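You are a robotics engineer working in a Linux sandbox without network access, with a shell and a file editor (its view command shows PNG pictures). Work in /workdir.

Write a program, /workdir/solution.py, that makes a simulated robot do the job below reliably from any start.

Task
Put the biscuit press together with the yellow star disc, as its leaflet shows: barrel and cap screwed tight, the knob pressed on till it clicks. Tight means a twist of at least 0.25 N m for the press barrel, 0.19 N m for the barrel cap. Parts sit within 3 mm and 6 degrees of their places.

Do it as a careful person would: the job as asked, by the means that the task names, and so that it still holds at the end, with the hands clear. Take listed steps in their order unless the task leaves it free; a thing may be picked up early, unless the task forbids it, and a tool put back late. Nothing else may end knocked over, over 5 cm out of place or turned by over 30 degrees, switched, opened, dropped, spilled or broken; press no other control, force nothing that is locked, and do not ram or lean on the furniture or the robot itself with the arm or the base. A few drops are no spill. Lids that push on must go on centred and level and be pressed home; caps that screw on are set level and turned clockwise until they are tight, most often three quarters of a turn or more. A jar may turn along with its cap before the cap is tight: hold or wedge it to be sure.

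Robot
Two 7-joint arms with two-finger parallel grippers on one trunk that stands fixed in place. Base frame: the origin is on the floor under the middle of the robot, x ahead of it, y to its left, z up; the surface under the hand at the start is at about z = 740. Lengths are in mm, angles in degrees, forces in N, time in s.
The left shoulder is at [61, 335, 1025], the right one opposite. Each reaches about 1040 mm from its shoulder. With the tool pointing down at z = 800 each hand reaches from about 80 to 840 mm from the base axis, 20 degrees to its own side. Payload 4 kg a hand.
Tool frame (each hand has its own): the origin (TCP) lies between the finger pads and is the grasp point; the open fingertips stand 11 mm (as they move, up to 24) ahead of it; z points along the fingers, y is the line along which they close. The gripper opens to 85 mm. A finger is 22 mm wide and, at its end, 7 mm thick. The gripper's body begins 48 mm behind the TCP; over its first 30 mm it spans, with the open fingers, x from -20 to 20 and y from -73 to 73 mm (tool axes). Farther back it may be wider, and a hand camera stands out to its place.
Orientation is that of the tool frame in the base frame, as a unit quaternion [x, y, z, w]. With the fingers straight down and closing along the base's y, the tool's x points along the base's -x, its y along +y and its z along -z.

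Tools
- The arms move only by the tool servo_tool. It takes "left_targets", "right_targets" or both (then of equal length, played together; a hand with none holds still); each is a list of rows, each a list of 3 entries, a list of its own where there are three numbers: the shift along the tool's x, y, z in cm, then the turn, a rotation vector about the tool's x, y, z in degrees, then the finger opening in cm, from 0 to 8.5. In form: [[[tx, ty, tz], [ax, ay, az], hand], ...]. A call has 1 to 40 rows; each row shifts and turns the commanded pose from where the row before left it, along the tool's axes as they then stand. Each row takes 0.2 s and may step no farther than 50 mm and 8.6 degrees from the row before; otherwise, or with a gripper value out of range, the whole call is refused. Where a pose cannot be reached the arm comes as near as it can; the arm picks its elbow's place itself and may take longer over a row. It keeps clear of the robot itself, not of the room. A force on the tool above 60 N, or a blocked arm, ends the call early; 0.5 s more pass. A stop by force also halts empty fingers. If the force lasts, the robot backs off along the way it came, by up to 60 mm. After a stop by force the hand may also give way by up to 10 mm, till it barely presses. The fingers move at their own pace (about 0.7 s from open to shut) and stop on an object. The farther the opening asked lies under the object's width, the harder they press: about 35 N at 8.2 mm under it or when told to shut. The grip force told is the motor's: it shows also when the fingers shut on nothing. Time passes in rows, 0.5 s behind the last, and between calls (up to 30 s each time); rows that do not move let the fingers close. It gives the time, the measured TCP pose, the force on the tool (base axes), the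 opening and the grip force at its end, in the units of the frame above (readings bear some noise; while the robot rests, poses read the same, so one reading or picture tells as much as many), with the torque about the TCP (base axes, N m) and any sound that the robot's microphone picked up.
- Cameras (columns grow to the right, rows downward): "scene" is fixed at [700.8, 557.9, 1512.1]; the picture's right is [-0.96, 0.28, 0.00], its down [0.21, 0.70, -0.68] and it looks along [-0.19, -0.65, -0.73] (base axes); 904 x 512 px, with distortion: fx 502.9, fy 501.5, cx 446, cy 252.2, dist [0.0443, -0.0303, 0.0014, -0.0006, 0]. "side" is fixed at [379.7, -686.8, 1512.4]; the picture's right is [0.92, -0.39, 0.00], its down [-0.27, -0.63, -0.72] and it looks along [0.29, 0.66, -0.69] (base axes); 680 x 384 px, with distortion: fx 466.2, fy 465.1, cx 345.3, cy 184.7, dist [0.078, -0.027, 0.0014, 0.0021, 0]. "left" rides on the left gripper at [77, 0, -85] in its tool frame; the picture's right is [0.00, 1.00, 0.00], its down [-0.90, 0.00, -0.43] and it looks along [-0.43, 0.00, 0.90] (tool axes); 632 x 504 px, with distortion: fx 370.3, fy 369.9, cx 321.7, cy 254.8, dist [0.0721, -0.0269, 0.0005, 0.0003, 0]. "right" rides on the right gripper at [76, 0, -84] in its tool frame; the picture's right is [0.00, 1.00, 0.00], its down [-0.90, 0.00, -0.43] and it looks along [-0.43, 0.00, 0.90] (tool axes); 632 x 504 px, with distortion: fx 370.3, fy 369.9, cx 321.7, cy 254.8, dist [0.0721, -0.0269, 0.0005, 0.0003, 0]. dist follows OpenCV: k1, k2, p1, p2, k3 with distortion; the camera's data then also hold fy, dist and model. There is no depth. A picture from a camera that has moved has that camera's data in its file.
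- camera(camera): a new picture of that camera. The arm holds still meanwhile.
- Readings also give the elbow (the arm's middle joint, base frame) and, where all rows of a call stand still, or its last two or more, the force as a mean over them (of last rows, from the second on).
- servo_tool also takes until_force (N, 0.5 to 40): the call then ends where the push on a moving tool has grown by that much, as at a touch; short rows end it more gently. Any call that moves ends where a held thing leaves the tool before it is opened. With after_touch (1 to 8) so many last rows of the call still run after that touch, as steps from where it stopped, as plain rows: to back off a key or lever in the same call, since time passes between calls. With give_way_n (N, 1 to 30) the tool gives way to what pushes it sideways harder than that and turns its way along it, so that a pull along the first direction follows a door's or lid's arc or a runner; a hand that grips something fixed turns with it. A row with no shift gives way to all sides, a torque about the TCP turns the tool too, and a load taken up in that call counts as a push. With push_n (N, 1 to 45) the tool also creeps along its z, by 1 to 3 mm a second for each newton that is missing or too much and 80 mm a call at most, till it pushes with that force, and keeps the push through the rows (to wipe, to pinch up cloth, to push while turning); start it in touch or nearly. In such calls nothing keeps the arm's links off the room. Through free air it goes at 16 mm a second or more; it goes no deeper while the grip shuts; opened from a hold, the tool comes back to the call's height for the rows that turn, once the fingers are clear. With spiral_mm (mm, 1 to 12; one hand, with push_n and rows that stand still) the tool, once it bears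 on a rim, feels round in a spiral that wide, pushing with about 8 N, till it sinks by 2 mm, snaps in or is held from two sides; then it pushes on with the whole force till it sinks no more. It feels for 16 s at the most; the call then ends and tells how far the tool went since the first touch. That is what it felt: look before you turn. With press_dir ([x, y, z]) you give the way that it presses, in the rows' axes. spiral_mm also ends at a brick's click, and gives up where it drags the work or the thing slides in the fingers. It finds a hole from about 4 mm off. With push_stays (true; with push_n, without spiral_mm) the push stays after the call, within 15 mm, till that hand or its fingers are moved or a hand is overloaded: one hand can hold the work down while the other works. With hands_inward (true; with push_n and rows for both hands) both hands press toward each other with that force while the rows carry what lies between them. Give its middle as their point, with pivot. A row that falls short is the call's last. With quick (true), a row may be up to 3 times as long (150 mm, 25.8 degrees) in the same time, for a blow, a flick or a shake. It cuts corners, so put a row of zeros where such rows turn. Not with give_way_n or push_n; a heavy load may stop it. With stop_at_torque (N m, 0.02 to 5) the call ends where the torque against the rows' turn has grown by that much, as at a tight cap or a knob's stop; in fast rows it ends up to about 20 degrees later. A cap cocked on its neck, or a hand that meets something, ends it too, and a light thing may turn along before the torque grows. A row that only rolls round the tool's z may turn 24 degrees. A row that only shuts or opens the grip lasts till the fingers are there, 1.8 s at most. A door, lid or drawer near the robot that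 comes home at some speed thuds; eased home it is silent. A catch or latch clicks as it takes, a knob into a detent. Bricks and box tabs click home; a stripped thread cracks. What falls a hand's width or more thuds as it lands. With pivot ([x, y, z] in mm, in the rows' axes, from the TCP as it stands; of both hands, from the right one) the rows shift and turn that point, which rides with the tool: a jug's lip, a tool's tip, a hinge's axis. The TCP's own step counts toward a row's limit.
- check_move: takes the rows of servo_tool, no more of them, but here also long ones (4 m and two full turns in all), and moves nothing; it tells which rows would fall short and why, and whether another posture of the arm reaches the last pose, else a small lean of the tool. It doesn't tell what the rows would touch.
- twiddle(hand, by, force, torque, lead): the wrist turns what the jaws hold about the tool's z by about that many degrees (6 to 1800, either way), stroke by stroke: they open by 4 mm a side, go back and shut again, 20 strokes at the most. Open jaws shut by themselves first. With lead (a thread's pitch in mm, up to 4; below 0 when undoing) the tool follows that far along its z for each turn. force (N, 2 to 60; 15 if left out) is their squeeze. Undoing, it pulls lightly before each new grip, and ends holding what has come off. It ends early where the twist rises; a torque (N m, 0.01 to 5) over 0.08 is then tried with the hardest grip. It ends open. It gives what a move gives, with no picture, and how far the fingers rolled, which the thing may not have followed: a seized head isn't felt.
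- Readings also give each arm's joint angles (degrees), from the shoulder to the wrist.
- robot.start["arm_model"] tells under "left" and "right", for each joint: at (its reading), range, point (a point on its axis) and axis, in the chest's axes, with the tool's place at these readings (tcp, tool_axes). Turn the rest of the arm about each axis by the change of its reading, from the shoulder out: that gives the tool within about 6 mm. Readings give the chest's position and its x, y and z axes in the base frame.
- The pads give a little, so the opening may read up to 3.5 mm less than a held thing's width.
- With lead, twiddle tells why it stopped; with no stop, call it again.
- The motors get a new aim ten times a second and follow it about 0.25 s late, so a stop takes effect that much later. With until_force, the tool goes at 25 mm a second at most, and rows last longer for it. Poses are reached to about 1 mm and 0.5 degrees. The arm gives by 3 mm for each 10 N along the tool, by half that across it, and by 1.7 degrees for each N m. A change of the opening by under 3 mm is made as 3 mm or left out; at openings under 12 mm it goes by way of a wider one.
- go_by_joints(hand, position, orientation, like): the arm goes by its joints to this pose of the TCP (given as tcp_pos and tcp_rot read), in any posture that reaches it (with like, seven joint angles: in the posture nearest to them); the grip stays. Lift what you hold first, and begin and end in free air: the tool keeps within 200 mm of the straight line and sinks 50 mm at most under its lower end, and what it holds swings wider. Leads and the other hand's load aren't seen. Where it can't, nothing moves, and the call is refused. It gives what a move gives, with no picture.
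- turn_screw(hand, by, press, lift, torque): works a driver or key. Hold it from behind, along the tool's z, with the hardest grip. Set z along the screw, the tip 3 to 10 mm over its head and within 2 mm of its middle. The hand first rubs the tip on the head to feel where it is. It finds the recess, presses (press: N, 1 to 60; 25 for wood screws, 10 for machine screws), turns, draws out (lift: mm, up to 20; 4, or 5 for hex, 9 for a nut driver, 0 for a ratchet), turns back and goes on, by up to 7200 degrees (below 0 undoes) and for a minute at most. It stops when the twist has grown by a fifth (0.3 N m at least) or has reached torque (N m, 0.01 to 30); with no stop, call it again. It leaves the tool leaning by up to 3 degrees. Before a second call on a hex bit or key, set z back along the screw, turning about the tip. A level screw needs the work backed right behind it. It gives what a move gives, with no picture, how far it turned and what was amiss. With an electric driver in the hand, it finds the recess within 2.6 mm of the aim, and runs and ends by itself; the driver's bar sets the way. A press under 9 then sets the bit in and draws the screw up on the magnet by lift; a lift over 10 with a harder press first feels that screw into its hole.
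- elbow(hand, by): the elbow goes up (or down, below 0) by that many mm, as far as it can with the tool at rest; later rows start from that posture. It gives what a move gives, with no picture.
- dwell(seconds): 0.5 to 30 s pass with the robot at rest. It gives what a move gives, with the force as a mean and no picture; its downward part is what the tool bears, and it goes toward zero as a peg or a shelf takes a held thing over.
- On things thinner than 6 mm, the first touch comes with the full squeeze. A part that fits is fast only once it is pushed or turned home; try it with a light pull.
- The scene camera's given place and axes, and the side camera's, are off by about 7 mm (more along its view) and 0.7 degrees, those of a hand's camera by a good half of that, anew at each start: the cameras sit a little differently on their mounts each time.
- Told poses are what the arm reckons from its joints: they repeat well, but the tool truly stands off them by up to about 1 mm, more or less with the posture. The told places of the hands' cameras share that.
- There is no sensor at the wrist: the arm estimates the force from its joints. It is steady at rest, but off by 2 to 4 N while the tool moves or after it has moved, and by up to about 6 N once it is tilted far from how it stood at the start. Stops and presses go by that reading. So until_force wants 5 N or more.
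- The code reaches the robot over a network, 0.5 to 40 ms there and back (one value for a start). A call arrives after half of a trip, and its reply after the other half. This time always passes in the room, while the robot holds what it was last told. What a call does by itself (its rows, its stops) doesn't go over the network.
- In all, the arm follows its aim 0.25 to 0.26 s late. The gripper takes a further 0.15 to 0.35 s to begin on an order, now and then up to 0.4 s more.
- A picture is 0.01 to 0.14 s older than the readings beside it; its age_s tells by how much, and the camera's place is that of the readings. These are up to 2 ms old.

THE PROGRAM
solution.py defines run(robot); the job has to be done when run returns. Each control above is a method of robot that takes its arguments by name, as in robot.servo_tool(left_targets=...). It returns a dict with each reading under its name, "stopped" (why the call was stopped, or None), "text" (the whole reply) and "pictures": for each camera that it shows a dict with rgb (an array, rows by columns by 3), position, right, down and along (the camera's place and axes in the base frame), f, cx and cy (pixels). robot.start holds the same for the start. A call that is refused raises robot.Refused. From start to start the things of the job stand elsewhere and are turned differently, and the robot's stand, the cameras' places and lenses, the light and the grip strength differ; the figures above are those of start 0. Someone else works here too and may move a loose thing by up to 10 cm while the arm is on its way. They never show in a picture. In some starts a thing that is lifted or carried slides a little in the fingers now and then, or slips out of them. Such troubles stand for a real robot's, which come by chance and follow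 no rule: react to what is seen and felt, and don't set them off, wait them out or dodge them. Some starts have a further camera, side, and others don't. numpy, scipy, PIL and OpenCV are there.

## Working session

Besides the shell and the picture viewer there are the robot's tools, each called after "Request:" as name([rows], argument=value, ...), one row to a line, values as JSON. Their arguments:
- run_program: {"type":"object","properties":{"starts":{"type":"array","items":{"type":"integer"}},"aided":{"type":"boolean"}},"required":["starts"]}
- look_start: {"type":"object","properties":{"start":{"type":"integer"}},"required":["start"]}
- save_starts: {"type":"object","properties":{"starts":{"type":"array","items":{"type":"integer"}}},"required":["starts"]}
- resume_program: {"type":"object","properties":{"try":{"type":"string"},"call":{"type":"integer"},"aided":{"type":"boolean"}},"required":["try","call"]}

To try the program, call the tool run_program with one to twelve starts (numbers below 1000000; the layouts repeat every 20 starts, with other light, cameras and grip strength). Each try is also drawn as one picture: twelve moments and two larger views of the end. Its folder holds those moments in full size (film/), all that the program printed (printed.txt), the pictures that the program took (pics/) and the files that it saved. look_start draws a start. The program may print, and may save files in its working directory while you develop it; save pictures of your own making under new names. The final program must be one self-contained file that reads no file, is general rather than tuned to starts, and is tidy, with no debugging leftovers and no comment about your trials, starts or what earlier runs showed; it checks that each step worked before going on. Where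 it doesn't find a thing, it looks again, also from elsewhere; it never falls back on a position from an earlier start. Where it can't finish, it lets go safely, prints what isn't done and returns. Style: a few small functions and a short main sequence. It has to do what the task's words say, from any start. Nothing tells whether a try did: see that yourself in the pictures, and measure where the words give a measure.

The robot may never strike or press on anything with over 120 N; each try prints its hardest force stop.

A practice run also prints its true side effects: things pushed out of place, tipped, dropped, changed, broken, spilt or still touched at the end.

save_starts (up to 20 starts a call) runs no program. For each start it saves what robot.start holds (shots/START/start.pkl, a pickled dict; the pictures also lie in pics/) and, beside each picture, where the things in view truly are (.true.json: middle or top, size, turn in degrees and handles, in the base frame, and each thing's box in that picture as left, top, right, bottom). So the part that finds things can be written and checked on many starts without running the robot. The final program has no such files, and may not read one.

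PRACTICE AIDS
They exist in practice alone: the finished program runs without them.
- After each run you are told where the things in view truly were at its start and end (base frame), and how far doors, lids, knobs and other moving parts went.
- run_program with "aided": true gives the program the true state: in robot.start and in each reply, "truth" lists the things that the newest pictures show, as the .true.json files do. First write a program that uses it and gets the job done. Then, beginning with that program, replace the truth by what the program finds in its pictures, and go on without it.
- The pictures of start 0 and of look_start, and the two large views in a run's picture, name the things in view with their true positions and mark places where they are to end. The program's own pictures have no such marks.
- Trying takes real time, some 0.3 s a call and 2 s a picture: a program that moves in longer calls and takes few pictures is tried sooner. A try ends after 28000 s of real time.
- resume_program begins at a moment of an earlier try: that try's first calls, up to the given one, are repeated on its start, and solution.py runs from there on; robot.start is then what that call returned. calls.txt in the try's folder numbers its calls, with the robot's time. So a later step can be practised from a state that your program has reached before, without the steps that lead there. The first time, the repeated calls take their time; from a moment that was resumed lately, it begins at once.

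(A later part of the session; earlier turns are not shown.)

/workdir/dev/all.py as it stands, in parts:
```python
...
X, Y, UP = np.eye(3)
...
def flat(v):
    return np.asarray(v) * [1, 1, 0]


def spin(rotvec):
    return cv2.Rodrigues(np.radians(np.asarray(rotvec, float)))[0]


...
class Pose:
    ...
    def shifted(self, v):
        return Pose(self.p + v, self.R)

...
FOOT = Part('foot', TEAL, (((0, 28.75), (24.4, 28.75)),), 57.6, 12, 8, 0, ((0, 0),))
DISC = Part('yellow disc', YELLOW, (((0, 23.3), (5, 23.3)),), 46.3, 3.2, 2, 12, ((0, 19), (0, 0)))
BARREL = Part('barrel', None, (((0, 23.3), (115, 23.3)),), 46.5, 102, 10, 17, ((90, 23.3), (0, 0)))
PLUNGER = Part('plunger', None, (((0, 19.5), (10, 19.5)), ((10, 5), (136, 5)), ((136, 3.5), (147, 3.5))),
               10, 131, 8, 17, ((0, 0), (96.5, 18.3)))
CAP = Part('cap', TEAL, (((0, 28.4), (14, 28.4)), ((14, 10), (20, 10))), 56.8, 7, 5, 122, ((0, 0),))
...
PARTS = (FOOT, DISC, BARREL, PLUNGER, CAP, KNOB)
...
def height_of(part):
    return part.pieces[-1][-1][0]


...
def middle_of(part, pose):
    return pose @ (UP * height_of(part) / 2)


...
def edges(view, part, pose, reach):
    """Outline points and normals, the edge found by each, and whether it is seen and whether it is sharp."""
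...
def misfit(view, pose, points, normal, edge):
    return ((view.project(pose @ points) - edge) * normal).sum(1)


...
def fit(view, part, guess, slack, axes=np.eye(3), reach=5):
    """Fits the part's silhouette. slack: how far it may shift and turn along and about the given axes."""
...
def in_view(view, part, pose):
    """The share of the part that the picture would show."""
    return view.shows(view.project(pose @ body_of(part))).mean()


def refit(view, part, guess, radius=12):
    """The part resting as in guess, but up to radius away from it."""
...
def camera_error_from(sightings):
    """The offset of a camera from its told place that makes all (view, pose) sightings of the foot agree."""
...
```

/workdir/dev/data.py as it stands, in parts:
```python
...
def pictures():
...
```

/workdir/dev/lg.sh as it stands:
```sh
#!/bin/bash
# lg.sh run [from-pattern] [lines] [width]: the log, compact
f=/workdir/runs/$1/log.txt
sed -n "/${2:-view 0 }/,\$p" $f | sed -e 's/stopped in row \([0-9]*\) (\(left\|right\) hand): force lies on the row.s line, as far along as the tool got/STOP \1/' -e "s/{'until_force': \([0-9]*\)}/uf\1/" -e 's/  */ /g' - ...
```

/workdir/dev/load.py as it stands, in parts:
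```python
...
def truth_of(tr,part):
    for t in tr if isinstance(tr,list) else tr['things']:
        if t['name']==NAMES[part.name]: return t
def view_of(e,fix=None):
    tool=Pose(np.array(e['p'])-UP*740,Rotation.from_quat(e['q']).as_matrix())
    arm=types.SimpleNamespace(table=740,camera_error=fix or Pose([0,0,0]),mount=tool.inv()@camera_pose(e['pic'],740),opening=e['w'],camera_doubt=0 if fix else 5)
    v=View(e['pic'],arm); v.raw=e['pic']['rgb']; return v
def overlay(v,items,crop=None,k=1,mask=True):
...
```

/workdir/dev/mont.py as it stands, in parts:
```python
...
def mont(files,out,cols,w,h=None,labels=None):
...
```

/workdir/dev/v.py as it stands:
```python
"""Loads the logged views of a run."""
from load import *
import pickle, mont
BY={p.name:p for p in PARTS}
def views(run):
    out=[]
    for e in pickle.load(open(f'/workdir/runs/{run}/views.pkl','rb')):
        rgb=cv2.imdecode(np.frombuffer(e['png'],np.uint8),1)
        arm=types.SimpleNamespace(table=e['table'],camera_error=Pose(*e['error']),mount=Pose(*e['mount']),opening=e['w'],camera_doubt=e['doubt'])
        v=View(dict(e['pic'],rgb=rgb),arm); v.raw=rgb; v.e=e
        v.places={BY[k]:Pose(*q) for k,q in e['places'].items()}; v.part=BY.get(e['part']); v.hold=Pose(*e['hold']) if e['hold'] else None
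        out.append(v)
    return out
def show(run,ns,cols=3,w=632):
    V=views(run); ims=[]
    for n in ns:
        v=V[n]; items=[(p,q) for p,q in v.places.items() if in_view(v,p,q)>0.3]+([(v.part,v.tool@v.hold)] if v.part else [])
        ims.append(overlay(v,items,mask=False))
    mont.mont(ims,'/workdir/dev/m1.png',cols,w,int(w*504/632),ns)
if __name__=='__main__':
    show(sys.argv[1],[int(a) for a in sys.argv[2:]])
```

View /workdir/dev/m1.png

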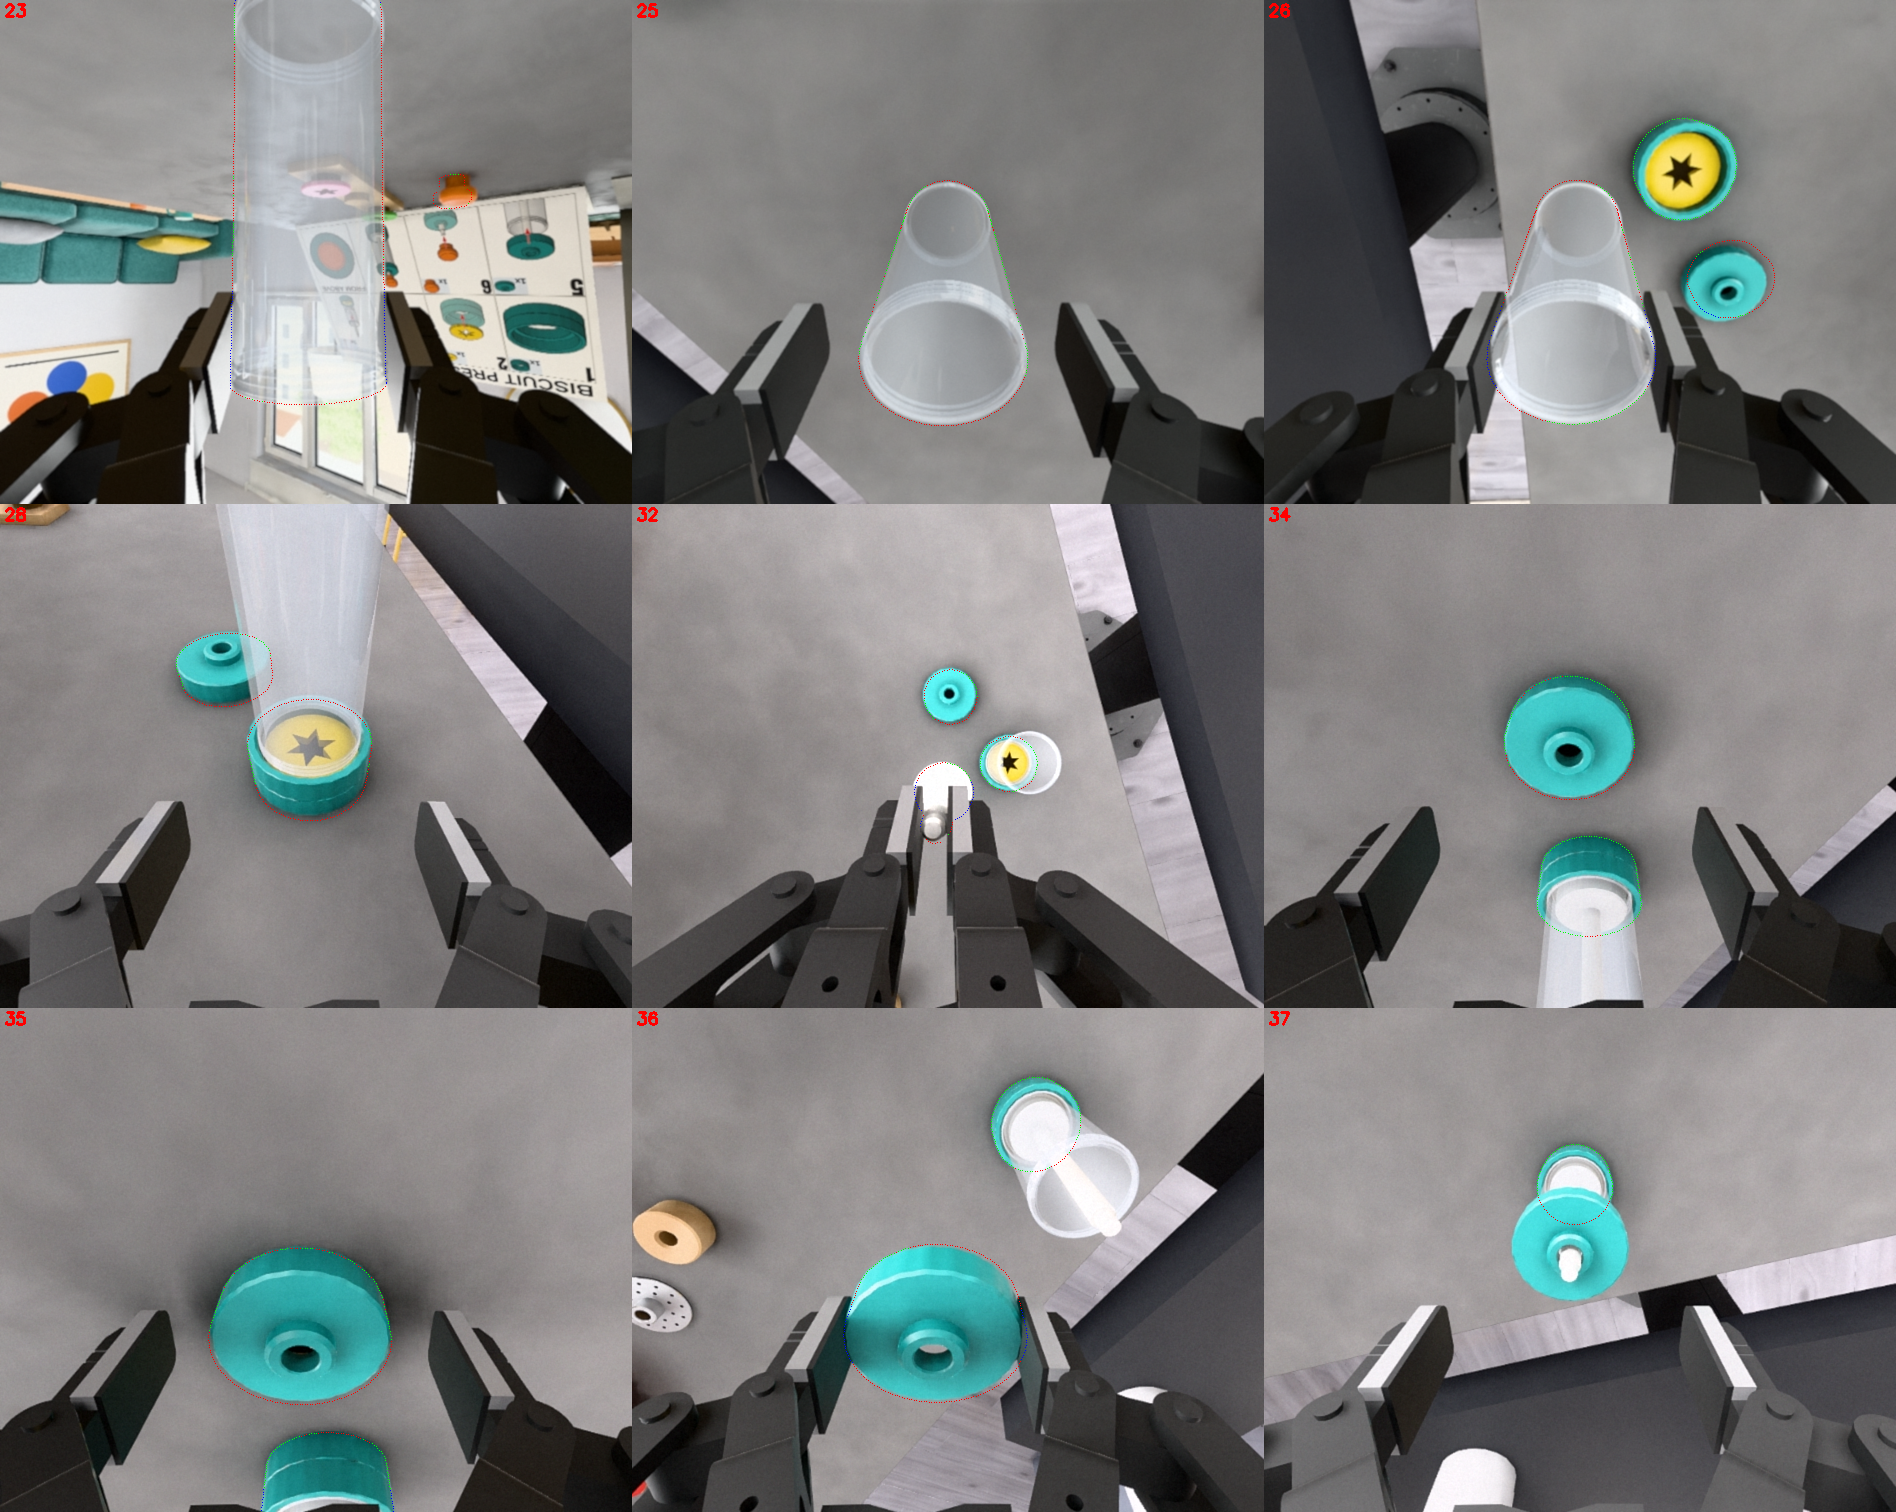

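```bash
cd /workdir && grep -n -v '^ *[0-9.]* c[0-9]* *\. ' runs/016_start2/log.txt | grep -v ' view ' | sed 's/  */ /g' | cut -c1-230 | sed -n '18,90p'; dev/lg.sh 016_start2 '> insert plunger' 50
```

```text
62: 93.7 c48 = see foot [454.8 37.2 0. ] score 1.00 share 1.00 err [-5.2 -5.8 0.2] true [460.0, 43.0, 752.0] tilt 0 yaw -175.0
65: 95.3 c50 = see foot [456.6 38.6 0. ] score 1.00 share 1.00 err [-3.4 -4.4 0.2] true [460.0, 43.0, 752.0] tilt 0 yaw -175.0
68: 98.6 c52 = lose LOST foot [456.6 38.6 0. ]
69: 98.6 c52 TROUBLE in see the foot is not seen where it was
70: 98.6 c52 > withdraw 
74: 101.9 c55 > survey 
82: 113.4 c65 = survey cap [ 649. -175.6 0. ] ax [0. 0. 1.]; knob [ 729.1 -201.6 0. ] ax [0. 0. 1.]; yellow disc [ 580.5 -273.4 19. ] ax [0. 0. 1.]; barrel [566.4 -64.2 23.3] ax [ 1. -0.1 0. ]; plunger [776.7 -54.9 0. ] ax [0. 0. 
83: 113.4 c65 > calibrate right
87: 120.5 c68 = see foot [455. 36.9 -0. ] score 1.00 share 1.00 err [-5. -6.1 0.2] true [460.0, 43.0, 752.0] tilt 0 yaw -175.0
90: 122.1 c70 = see foot [456.3 38.7 -0. ] score 1.00 share 1.00 err [-3.7 -4.3 0.2] true [460.0, 43.0, 752.0] tilt 0 yaw -175.0
93: 125.7 c72 = see foot [455.3 45.2 -0. ] score 0.99 share 1.00 err [-4.7 2.2 0.2] true [460.0, 43.0, 752.0] tilt 0 yaw -175.0
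96: 129.0 c74 = see foot [461.3 46.8 -0. ] score 1.00 share 1.00 err [1.3 3.8 0.2] true [460.0, 43.0, 752.0] tilt 0 yaw -175.0
99: 131.0 c76 = see foot [462.5 47.8 -0. ] score 1.00 share 1.00 err [2.5 4.8 0.2] true [460.0, 43.0, 752.0] tilt 0 yaw -175.0
100: 131.0 c76 = camera_error_from [3.8 1.4 4.8] [-0.02, 0.32, -0.03] foot [458.7 42.6 0. ] res 0.50
101: 131.0 c76 > insert yellow disc
102: 131.0 c76 > pick yellow disc
105: 134.0 c79 = see yellow disc [ 587. -276.8 19. ] score 0.99 share 1.00 err [-1. 0.2 0.5] true [588.0, -277.0, 761.0] tilt 0 yaw 92.0
109: 137.1 c82 = see yellow disc [ 586.7 -277.2 19. ] score 0.72 share 1.00 err [-1.3 -0.2 0.5] true [588.0, -277.0, 761.0] tilt 0 yaw 92.0
115: 144.9 c88 > measure_hold 
116: 144.9 c88 = measure_hold yellow disc moved [ 0.6 -0.6 1.6] (underside [ 0.7 -0.6 1.6]) turned [-0.3 0.4 0. ] scores 0.89 err [-1.3 -1.2 -1.5] true [390.0, 40.0, 793.0] tilt 1 yaw 138.0
117: 144.9 c88 = see foot [458.6 42.5 0. ] score 1.00 share 1.00 err [-1.4 -0.5 0.2] true [460.0, 43.0, 752.0] tilt 0 yaw -175.0
127: 155.2 c97 > fasten yellow disc
128: 155.2 c97 > feel_top yellow disc
131: 156.2 c100 = see foot [458.5 42.6 0. ] score 1.00 share 1.00 err [-1.5 -0.4 0.2] true [460.0, 43.0, 752.0] tilt 0 yaw -175.0
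137: 166.3 c105 = feel_top -0.2
138: 166.3 c105 > insert barrel
139: 166.3 c105 > pick barrel
142: 169.7 c108 = see barrel [572.3 -67.3 23.3] score 0.86 share 1.00 err [-0.3 0.5 0.3] true [630.0, -71.0, 763.0] tilt 90 yaw 177.0
146: 172.9 c111 = see barrel [571.9 -67.3 23.3] score 0.83 share 1.00 err [-0.6 0.6 0.3] true [630.0, -71.0, 763.0] tilt 90 yaw 177.0
150: 176.5 c114 > set_down right
153: 182.2 c117 > measure_hold 
154: 182.2 c117 = measure_hold barrel moved [ 1.9 -0.6 0.7] (underside [ 0.2 -1.7 1.8]) turned [ 0.5 -1.1 -0.4] scores 0.83 err [-1.7 -0.7 -0.1] true [460.0, -120.0, 822.0] tilt 0 yaw 61.0
160: 190.5 c122 > pick barrel
163: 192.7 c125 = see barrel [ 461. -119.7 0. ] score 0.90 share 1.00 err [-1. 0.3 0.5] true [462.0, -120.0, 797.0] tilt 0 yaw 61.0
167: 195.8 c128 = see barrel [ 461.1 -119.6 0. ] score 0.65 share 1.00 err [-0.9 0.4 0.5] true [462.0, -120.0, 797.0] tilt 0 yaw 61.0
173: 201.2 c134 > measure_hold 
174: 201.2 c134 = measure_hold barrel moved [ 0.4 -0.4 1.4] (underside [ 0.2 -1. 1.4]) turned [ 0.3 -0.1 -0. ] scores 0.87 err [-1.9 0.2 -1.7] true [517.0, 6.0, 848.0] tilt 0 yaw 76.0
175: 201.2 c134 = see foot [458.4 42.7 0. ] score 0.99 share 1.00 err [-1.6 -0.3 0.2] true [460.0, 43.0, 752.0] tilt 0 yaw -175.0
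186: 213.3 c144 > fasten barrel
187: 213.3 c144 > screw barrel
191: 220.1 c148 = see foot [459.8 42.2 0. ] score 0.98 share 1.00 err [-2.2 -0.8 0.2] true [462.0, 43.0, 752.0] tilt 0 yaw -175.0
194: 223.2 c150 = see foot [462.2 39.9 0. ] score 0.75 share 1.00 err [ 0.2 -3.1 0.2] true [462.0, 43.0, 752.0] tilt 0 yaw -175.0
207: 303.5 c163 dwell T [0.23, -0.31, -0.02] [0.24, -0.12, -0.13] F [-2.6, -0.7, 2.5] [0.9, 1.3, 1.7] 
209: 305.5 c165 dwell T [0.08, -0.24, -0.45] [0.08, -0.21, 0.2] F [-2.6, -0.5, 1.2] [0.4, 1.1, 1.6] 
213: 308.3 c168 > withdraw 
220: 315.1 c174 > feel_top barrel
224: 320.5 c178 = see foot [461.4 42.1 0. ] score 0.95 share 1.00 err [-1.6 0.1 0.2] true [463.0, 42.0, 752.0] tilt 0 yaw -175.0
230: 330.0 c183 = feel_top -0.0
231: 330.0 c183 > insert plunger
232: 330.0 c183 > pick plunger
235: 333.1 c186 = see plunger [779.4 -49. 0. ] score 1.00 share 1.00 err [-0.6 -0. 0.5] true [780.0, -49.0, 813.0] tilt 0 yaw -141.0
239: 336.4 c189 = see plunger [778.9 -48.8 0. ] score 0.88 share 1.00 err [-1.1 0.2 0.5] true [780.0, -49.0, 813.0] tilt 0 yaw -141.0
245: 343.4 c195 > measure_hold 
246: 343.4 c195 = measure_hold plunger moved [ 2.7 -1.1 -0.5] (underside [ 2.1 -0.9 -0.8]) turned [-0.1 -0.3 -0. ] scores 0.87 err [-1.7 1. 1.6] true [527.0, 24.0, 970.0] tilt 1 yaw -51.0
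247: 343.4 c195 = see foot [460.9 42.9 0. ] score 0.93 share 1.00 err [-2.1 0.9 0.2] true [463.0, 42.0, 752.0] tilt 0 yaw -175.0
321: 527.3 c268 TROUBLE in insert the plunger does not go in
322: 527.3 c268 > withdraw 
323: 527.3 c268 > insert plunger
326: 529.4 c271 > measure_hold 
327: 529.4 c271 = measure_hold plunger moved [ 0.4 -0.7 0.8] (underside [-3.4 -2. -1.1]) turned [ 0.5 -1.9 0.2] scores 0.85 err [-2.2 1.7 3.9] true [397.0, 21.0, 966.0] tilt 2 yaw -57.0
328: 529.4 c271 = see foot [460.9 36.4 0. ] score 0.94 share 1.00 err [-2.1 0.4 0.2] true [463.0, 36.0, 752.0] tilt 0 yaw -166.0
408: 710.9 c350 TROUBLE in insert the plunger does not go in
409: 710.9 c350 > withdraw 
410: 710.9 c350 > insert plunger
413: 713.0 c353 > measure_hold 
414: 713.0 c353 = measure_hold plunger moved [-3.6 -0.9 0.1] (underside [-0.8 -2.5 1.6]) turned [0.6 1.4 0.3] scores 0.86 err [-2.5 -2.5 14.7] true [397.0, 19.0, 954.0] tilt 2 yaw -60.0
415: 713.0 c353 = see foot [460.7 35. 0. ] score 0.96 share 1.00 err [-1.3 1. 0.2] true [462.0, 34.0, 752.0] tilt 0 yaw -169.0
420: 717.5 c357 TROUBLE in insert the right arm was stopped: stopped in row 4 (right hand): the force on the tool changed by as much as was asked; the commanded pose now lies on the row's line, as far along as the tool got
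421: 717.5 c357 > withdraw 
422: 717.5 c357 > insert plunger
425: 719.6 c360 > measure_hold 
426: 719.6 c360 = measure_hold plunger moved [-4. -0.1 4.5] (underside [-3.5 -3.3 4.6]) turned [1.3 0.2 0.6] scores 0.73 0.82 err [-2.5 -3.2 8.4] true [396.0, 17.0, 957.0] tilt 4 yaw -56.0
427: 719.6 c360 = see foot [460.7 35. 0. ] score 0.96 share 1.00 err [-1.3 -0. 0.2] true [462.0, 35.0, 752.0] tilt 0 yaw -169.0
 330.0 c183 > insert plunger
 330.0 c183 > pick plunger
 333.1 c185 . R 12 [769.5 -54.4 199.7] yaw -180 lean 26.0 w 36.0 F [-0.7, -0.2, 4.2] J [ 33 52 20 51 -7 54 -21] 
 333.1 c186 view 36 right
 333.1 c186 = see plunger [779.4 -49. 0. ] score 1.00 share 1.00 err [-0.6 -0. 0.5] true [780.0, -49.0, 813.0] tilt 0 yaw -141.0
 334.4 c187 . R 2 [772.6 -48.8 173.6] yaw -180 lean 26.0 w 36.0 F [-1.3, -0.4, 3.1] J [ 34 54 20 52 -7 52 -22] 
 336.4 c188 . R 7 uf10 [772.6 -48.6 145.2] yaw 180 lean 25.8 w 36.0 F [-0.7, -0.7, 2.3] J [ 34 56 20 54 -8 48 -22] 
 336.4 c189 view 37 right
 336.4 c189 = see plunger [778.9 -48.8 0. ] score 0.88 share 1.00 err [-1.1 0.2 0.5] true [780.0, -49.0, 813.0] tilt 0 yaw -141.0
 337.8 c190 . R 1 [772.6 -48.6 145.5] yaw 180 lean 25.8 w 10.1 F [-0.7, -0.6, 2.5] J [ 34 56 20 54 -8 48 -22] 
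 338.6 c191 . R 1 [772.6 -48.6 145.5] yaw 180 lean 25.8 w 10.1 F [-0.8, -0.6, 2.5] J [ 34 56 20 54 -8 48 -22] 
 339.7 c192 . R 3 [772.5 -49.3 171.3] yaw 180 lean 25.8 w 10.1 F [0.2, -0.8, 1.3] J [ 33 54 20 52 -7 51 -22] 
 343.4 c194 . R 15 [525.5 17.6 302. ] yaw -90 lean 26.0 w 10.1 F [-1.3, 0.6, -0.2] J [ 12 31 -21 74 -13 64 65] 
 343.4 c195 view 38 right
 343.4 c195 > measure_hold 
 343.4 c195 = measure_hold plunger moved [ 2.7 -1.1 -0.5] (underside [ 2.1 -0.9 -0.8]) turned [-0.1 -0.3 -0. ] scores 0.87 err [-1.7 1. 1.6] true [527.0, 24.0, 970.0] tilt 1 yaw -51.0
 343.4 c195 = see foot [460.9 42.9 0. ] score 0.93 share 1.00 err [-2.1 0.9 0.2] true [463.0, 42.0, 752.0] tilt 0 yaw -175.0
 344.8 c196 . R 3 [462.1 34.2 287.5] yaw -90 lean 25.9 w 10.1 F [-1.9, -0.1, 0.0] J [ 14 26 -23 85 -14 58 62] 
 345.9 c197 . R 3 uf10 [462. 34.6 279.1] yaw -90 lean 26.1 w 10.1 F [-1.7, -0.5, 1.2] J [ 14 26 -23 86 -15 56 63] 
 354.5 c198 . R 40 uf6 [461.9 34.4 162.5] yaw -90 lean 26.2 w 10.1 F [-1.2, 0.3, 1.7] J [ 14 34 -22 97 -16 38 70] STOP 40
 356.0 c199 . R 5 uf6 [461.9 35.1 162.5] yaw -90 lean 26.3 w 10.1 F [-2.4, 0.2, 0.8] J [ 14 34 -22 97 -16 38 70] STOP 5
 357.9 c200 . R 7 [462.2 34.8 279.4] yaw -90 lean 26.2 w 10.1 F [-2.8, -0.9, -0.8] J [ 14 26 -22 86 -15 56 64] 
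 358.9 c201 . R 2 uf10 [462.9 35.5 277.8] yaw -90 lean 26.2 w 10.1 F [-2.7, -1.3, 0.1] J [ 15 26 -22 86 -15 56 64] 
 359.8 c202 . R 2 uf10 [463.4 34.6 279.2] yaw -90 lean 26.2 w 10.1 F [-1.2, 0.4, 0.3] J [ 15 26 -22 86 -15 56 63] 
 360.7 c203 . R 2 uf10 [462.9 35.3 279.2] yaw -90 lean 25.8 w 10.1 F [-1.5, 1.1, 0.2] J [ 15 26 -22 86 -14 56 63] 
 369.1 c204 . R 40 uf6 [463. 34. 163.1] yaw -90 lean 25.9 w 10.1 F [-1.8, -0.5, 2.2] J [ 14 34 -23 97 -15 38 69] STOP 39
 370.6 c205 . R 5 uf6 [462.8 34. 163.2] yaw -90 lean 25.8 w 10.1 F [-2.2, -0.6, 1.2] J [ 14 34 -23 97 -15 38 69] STOP 5
 372.6 c206 . R 7 [463.1 34. 278.8] yaw -90 lean 25.8 w 9.4 F [-1.4, -0.6, -1.0] J [ 14 26 -23 86 -14 56 63] 
 373.5 c207 . R 2 uf10 [461.9 35.4 278.8] yaw -90 lean 26.1 w 9.4 F [-1.7, -1.1, 0.7] J [ 14 26 -24 86 -14 56 63] 
 381.8 c208 . R 40 uf6 [461.4 35.4 165.4] yaw -90 lean 26.2 w 9.4 F [-1.4, -0.8, 2.5] J [ 13 34 -24 97 -14 38 68] STOP 39
 383.1 c209 . R 7 uf6 [461.5 35.4 165.4] yaw -90 lean 26.2 w 9.4 F [-1.6, -0.8, 2.7] J [ 13 34 -24 97 -14 38 68] STOP 4
 385.1 c210 . R 7 [461.1 34.9 279.1] yaw -90 lean 26.1 w 9.4 F [-1.7, -0.2, 1.4] J [ 13 26 -25 87 -14 55 62] 
 386.0 c211 . R 2 uf10 [461. 34.8 278.9] yaw -90 lean 26.1 w 9.4 F [-1.7, -0.2, 1.3] J [ 13 26 -25 87 -14 55 62] 
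 394.4 c212 . R 40 uf6 [460.9 34.3 165.7] yaw -90 lean 26.1 w 9.4 F [-1.4, -0.3, 1.3] J [ 13 34 -25 97 -13 38 67] STOP 39
 395.8 c213 . R 7 uf6 [461. 34.4 165.7] yaw -90 lean 26.1 w 9.4 F [-2.3, -0.8, 1.4] J [ 13 34 -25 97 -13 38 67] STOP 4
 397.7 c214 . R 7 [460.3 33.7 278.6] yaw -90 lean 26.0 w 9.4 F [-2.5, 0.1, 0.3] J [ 13 26 -25 87 -13 55 61] 
 398.6 c215 . R 2 uf10 [460.5 34.2 278.6] yaw -90 lean 26.2 w 9.4 F [-1.7, -1.0, -0.2] J [ 12 26 -26 87 -13 55 62] 
 399.6 c216 . R 2 uf10 [460.7 34.2 278.8] yaw -90 lean 25.9 w 9.4 F [-1.8, 0.2, 0.2] J [ 13 26 -25 86 -13 56 61] 
 400.5 c217 . R 2 uf10 [461.3 33.5 279. ] yaw -90 lean 26.2 w 9.4 F [-1.8, -0.8, -0.4] J [ 12 26 -26 87 -13 55 62] 
 408.8 c218 . R 40 uf6 [460.9 33.2 165.6] yaw -90 lean 26.1 w 9.4 F [-1.0, 0.2, 2.1] J [ 12 34 -26 98 -12 37 67] STOP 39
 410.1 c219 . R 7 uf6 [460.9 33.3 165.7] yaw -90 lean 26.1 w 9.4 F [-1.0, 0.2, 1.6] J [ 12 34 -26 97 -12 37 67] STOP 4
 412.1 c220 . R 7 [460.7 32.8 278.4] yaw -90 lean 25.9 w 9.4 F [-1.9, 0.8, -1.2] J [ 12 26 -26 87 -12 55 62] 
 413.0 c221 . R 2 uf10 [462.2 32.5 278.6] yaw -90 lean 26.2 w 9.4 F [-3.0, -0.1, -0.2] J [ 12 26 -26 87 -12 55 62] 
 413.9 c222 . R 2 uf10 [461.5 33.5 279.1] yaw -90 lean 25.9 w 9.4 F [-1.1, 0.4, 0.3] J [ 12 27 -26 86 -12 56 61] 
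 414.9 c223 . R 2 uf10 [462.4 33.5 279.4] yaw -90 lean 26.3 w 9.4 F [-2.1, -0.1, -0.8] J [ 12 26 -26 87 -12 55 61] 
 423.1 c224 . R 40 uf6 [462. 33. 165.8] yaw -90 lean 26.3 w 9.4 F [-0.1, -0.4, 1.6] J [ 12 35 -27 97 -12 37 66] STOP 38
 424.4 c225 . R 7 uf6 [461.9 33.1 165.8] yaw -90 lean 26.2 w 9.4 F [-0.3, 0.0, 1.3] J [ 12 35 -27 97 -12 37 66] STOP 4
 426.4 c226 . R 7 [461.6 31.9 278.8] yaw -90 lean 26.2 w 9.4 F [-1.8, 1.2, -0.1] J [ 11 26 -28 87 -12 55 61] 
 427.3 c227 . R 2 uf10 [462.8 34.4 278.2] yaw -90 lean 25.9 w 9.4 F [-2.7, -0.6, 0.5] J [ 12 27 -27 86 -11 55 61] 
 428.3 c228 . R 2 uf10 [463.3 33.6 279.1] yaw -90 lean 26.2 w 9.4 F [-3.2, 0.8, 0.1] J [ 11 27 -27 86 -12 55 61] 
```

```bash
cd /workdir/dev && cat > t6.py <<'E'
from v import *
V=views('016_start5'); W=views('016_start2'); ims=[]; lab=[]
for VV,n,part in ((V,35,CAP),(V,18,DISC),(V,25,BARREL),(V,22,BARREL),(V,31,PLUNGER),(W,37,PLUNGER),(V,28,FOOT),(W,14,FOOT)):
    v=VV[n]; s=refit(v,part,v.places[part]); ims.append(overlay(v,[(part,s.pose)],14,4,mask=False)); lab.append('%d %s %.2f'%(n,part.name,s.score))
mont.mont(ims,'/workdir/dev/m1.png',3,660,640,lab)
E
python3 t6.py
```

```text
(no output)
```

View /workdir/dev/m1.png

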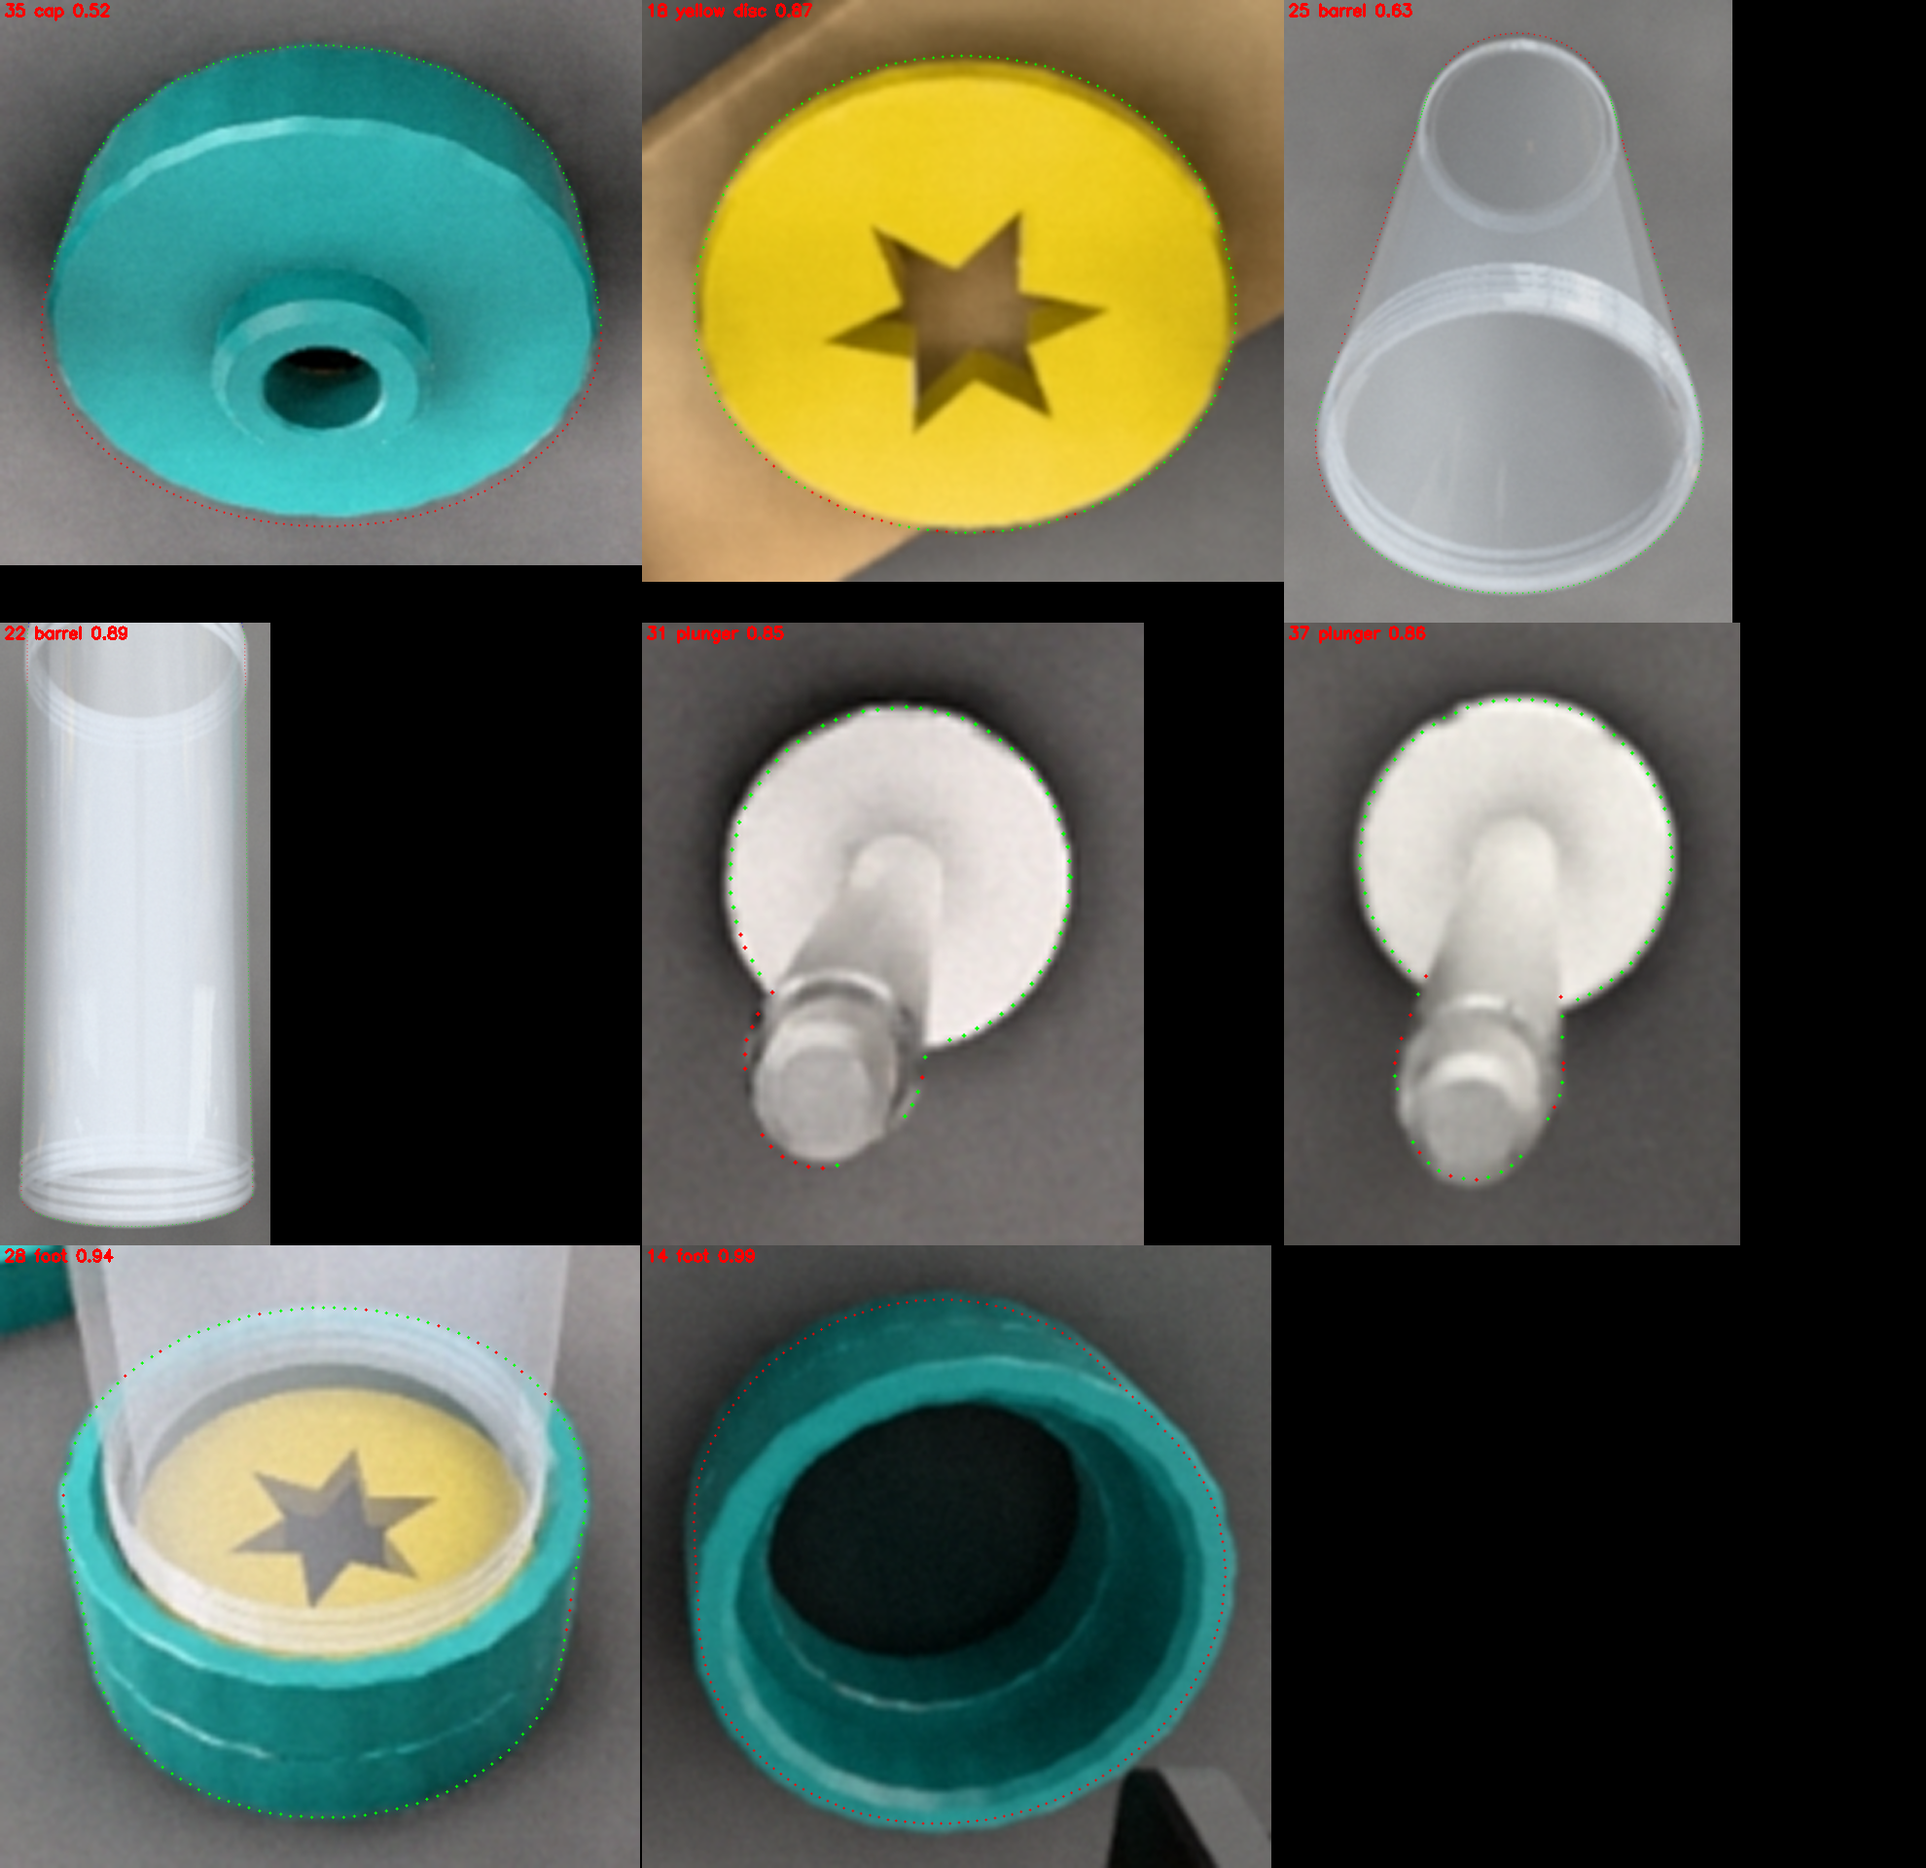

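```bash
cd /workdir/dev && cat > shape.py <<'E'
from v import *
import glob,os,data
from scipy.optimize import minimize
def tpose(t,part):
    c=np.array(t['centre'])-UP*740; R=spin(UP*t['yaw'])@spin(Y*t['tilt']); return Pose(c-R[:,2]*height_of(part)/2,R)
def dataset(runs):
    D={p.name:[] for p in PARTS}; VS=[]
    for r in runs:
        V=views(r); cal={}
        for v in V:
            if v.doubt==0: cal.setdefault(v.e['side'],(Pose(*v.e['error']),v.e['table']))
        for v in V:
            if v.e['side'] in cal and v.e['truth']:
                err,tb=cal[v.e['side']]; v.camera=v.told.shifted(UP*(v.e['table']-tb))@err; v.doubt=0; VS.append(v)
    for s in (18,38,58):
        P=[e for e in data.pictures()[40:] if e['tag'].startswith(f'r{s}_')]
        for side in ('left','right'):
            sg=[]
            for e in P:
                if e['side']==side and e['name']=='foot':
                    v=view_of(e); v.doubt=7; t=truth_of(e['truth'],FOOT)
                    if t:
                        q=refit(v,FOOT,Pose(flat(t['centre'])),25)
                        if q.score>0.8: sg.append((v,q.pose))
            if len(sg)<6: continue
            err,_,res=camera_error_from(sg)
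            for e in P:
                if e['side']==side:
                    v=view_of(e,err); v.e=dict(truth=e['truth'],fitted=[]); v.part=None; VS.append(v)
    for v in VS:
        for part in PARTS:
            t=truth_of(v.e['truth'],part)
            if not t or v.part is part or part.name in v.e['fitted'] or (part is FOOT and v.e['fitted']): continue
            p=tpose(t,part); lying=t['tilt']>45
            z=23.3 if lying else 19 if part is DISC else 0
            if abs(p.p[2]-z)>2: continue
            p=Pose([*p.p[:2],z],p.R if lying else np.eye(3))
            if in_view(v,part,p)>0.85 and np.linalg.norm(middle_of(part,p)-v.camera.p)<300:
                s=refit(v,part,p,5)
                if s.score>0.4: D[part.name].append((v,s.pose))
    return D
SH={'foot':([28.75,28.75,24.4],lambda a:(((0,a[0]),(a[2],a[1])),)),
 'yellow disc':([23.1,5,23.1],lambda a:(((0,a[0]),(a[1],a[2])),)),
 'cap':([28.4,12.6,27.2],lambda a:(((0,a[0]),(a[1],a[0]),(14,a[2])),((14,10),(20,10)))),
 'barrel':([22.8,23.2,23.0],lambda a:(((0,a[2]),(3,a[1]),(9,a[1])),((9,a[0]),(106,a[0])),((106,a[1]),(112,a[1]),(115,a[2])))),
 'plunger':([19.6,9.5,5,3.5,136],lambda a:(((0,a[0]),(a[1],a[0])),((a[1],a[2]),(a[4],a[2])),((a[4],a[3]),(147,a[3])))),
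 'knob':([12,18,17,25,15,12],lambda a:(((0,a[0]),(14,a[0])),((a[5],a[0]),(a[2],a[1]),(a[3],a[1]),(29,a[4])))),}
def cost(part,items,verbose=False):
    c=[]
    for v,p in items:
        lying=abs(p.axis[2])<0.7
        s=fit(v,part,p,[10,10,0.25,0,0,8*lying],reach=5)
        pts,n,e,seen,sharp=edges(v,part,s.pose,3); m=misfit(v,s.pose,pts,n,e)[sharp]
        c.append(np.mean(np.minimum(m**2,2))); 
        if verbose: print('   %.2f/%.2f'%(s.score,np.sqrt(c[-1])),end='')
    return np.mean(c)
if __name__=='__main__':
    D=dataset(sys.argv[2:])
    for name in sys.argv[1].split(','):
        name={'disc':'yellow disc'}.get(name,name)
        items=sorted(D[name],key=lambda i:np.linalg.norm(i[1].p-i[0].camera.p))[:16]; x0,mk=SH[name]
        f=lambda a:cost(BY[name]._replace(pieces=mk(a)),items)
        r=minimize(f,x0,method='Nelder-Mead',options=dict(maxfev=25*len(x0),initial_simplex=np.r_[[x0],x0+np.eye(len(x0))*0.4]))
        print(name,len(D[name]),'now %.3f'%cost(BY[name],items),'start %.3f'%f(x0),'->',r.x,'%.3f'%r.fun); cost(BY[name]._replace(pieces=mk(r.x)),items,True); print()
E
export OMP_NUM_THREADS=1; (timeout 560 python3 shape.py foot,disc,cap 016_start5 016_start2 > s1.txt 2>&1 &) ; timeout 560 python3 shape.py barrel,plunger,knob 016_start5 016_start2; cat s1.txt
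```

```text
(no output)
```

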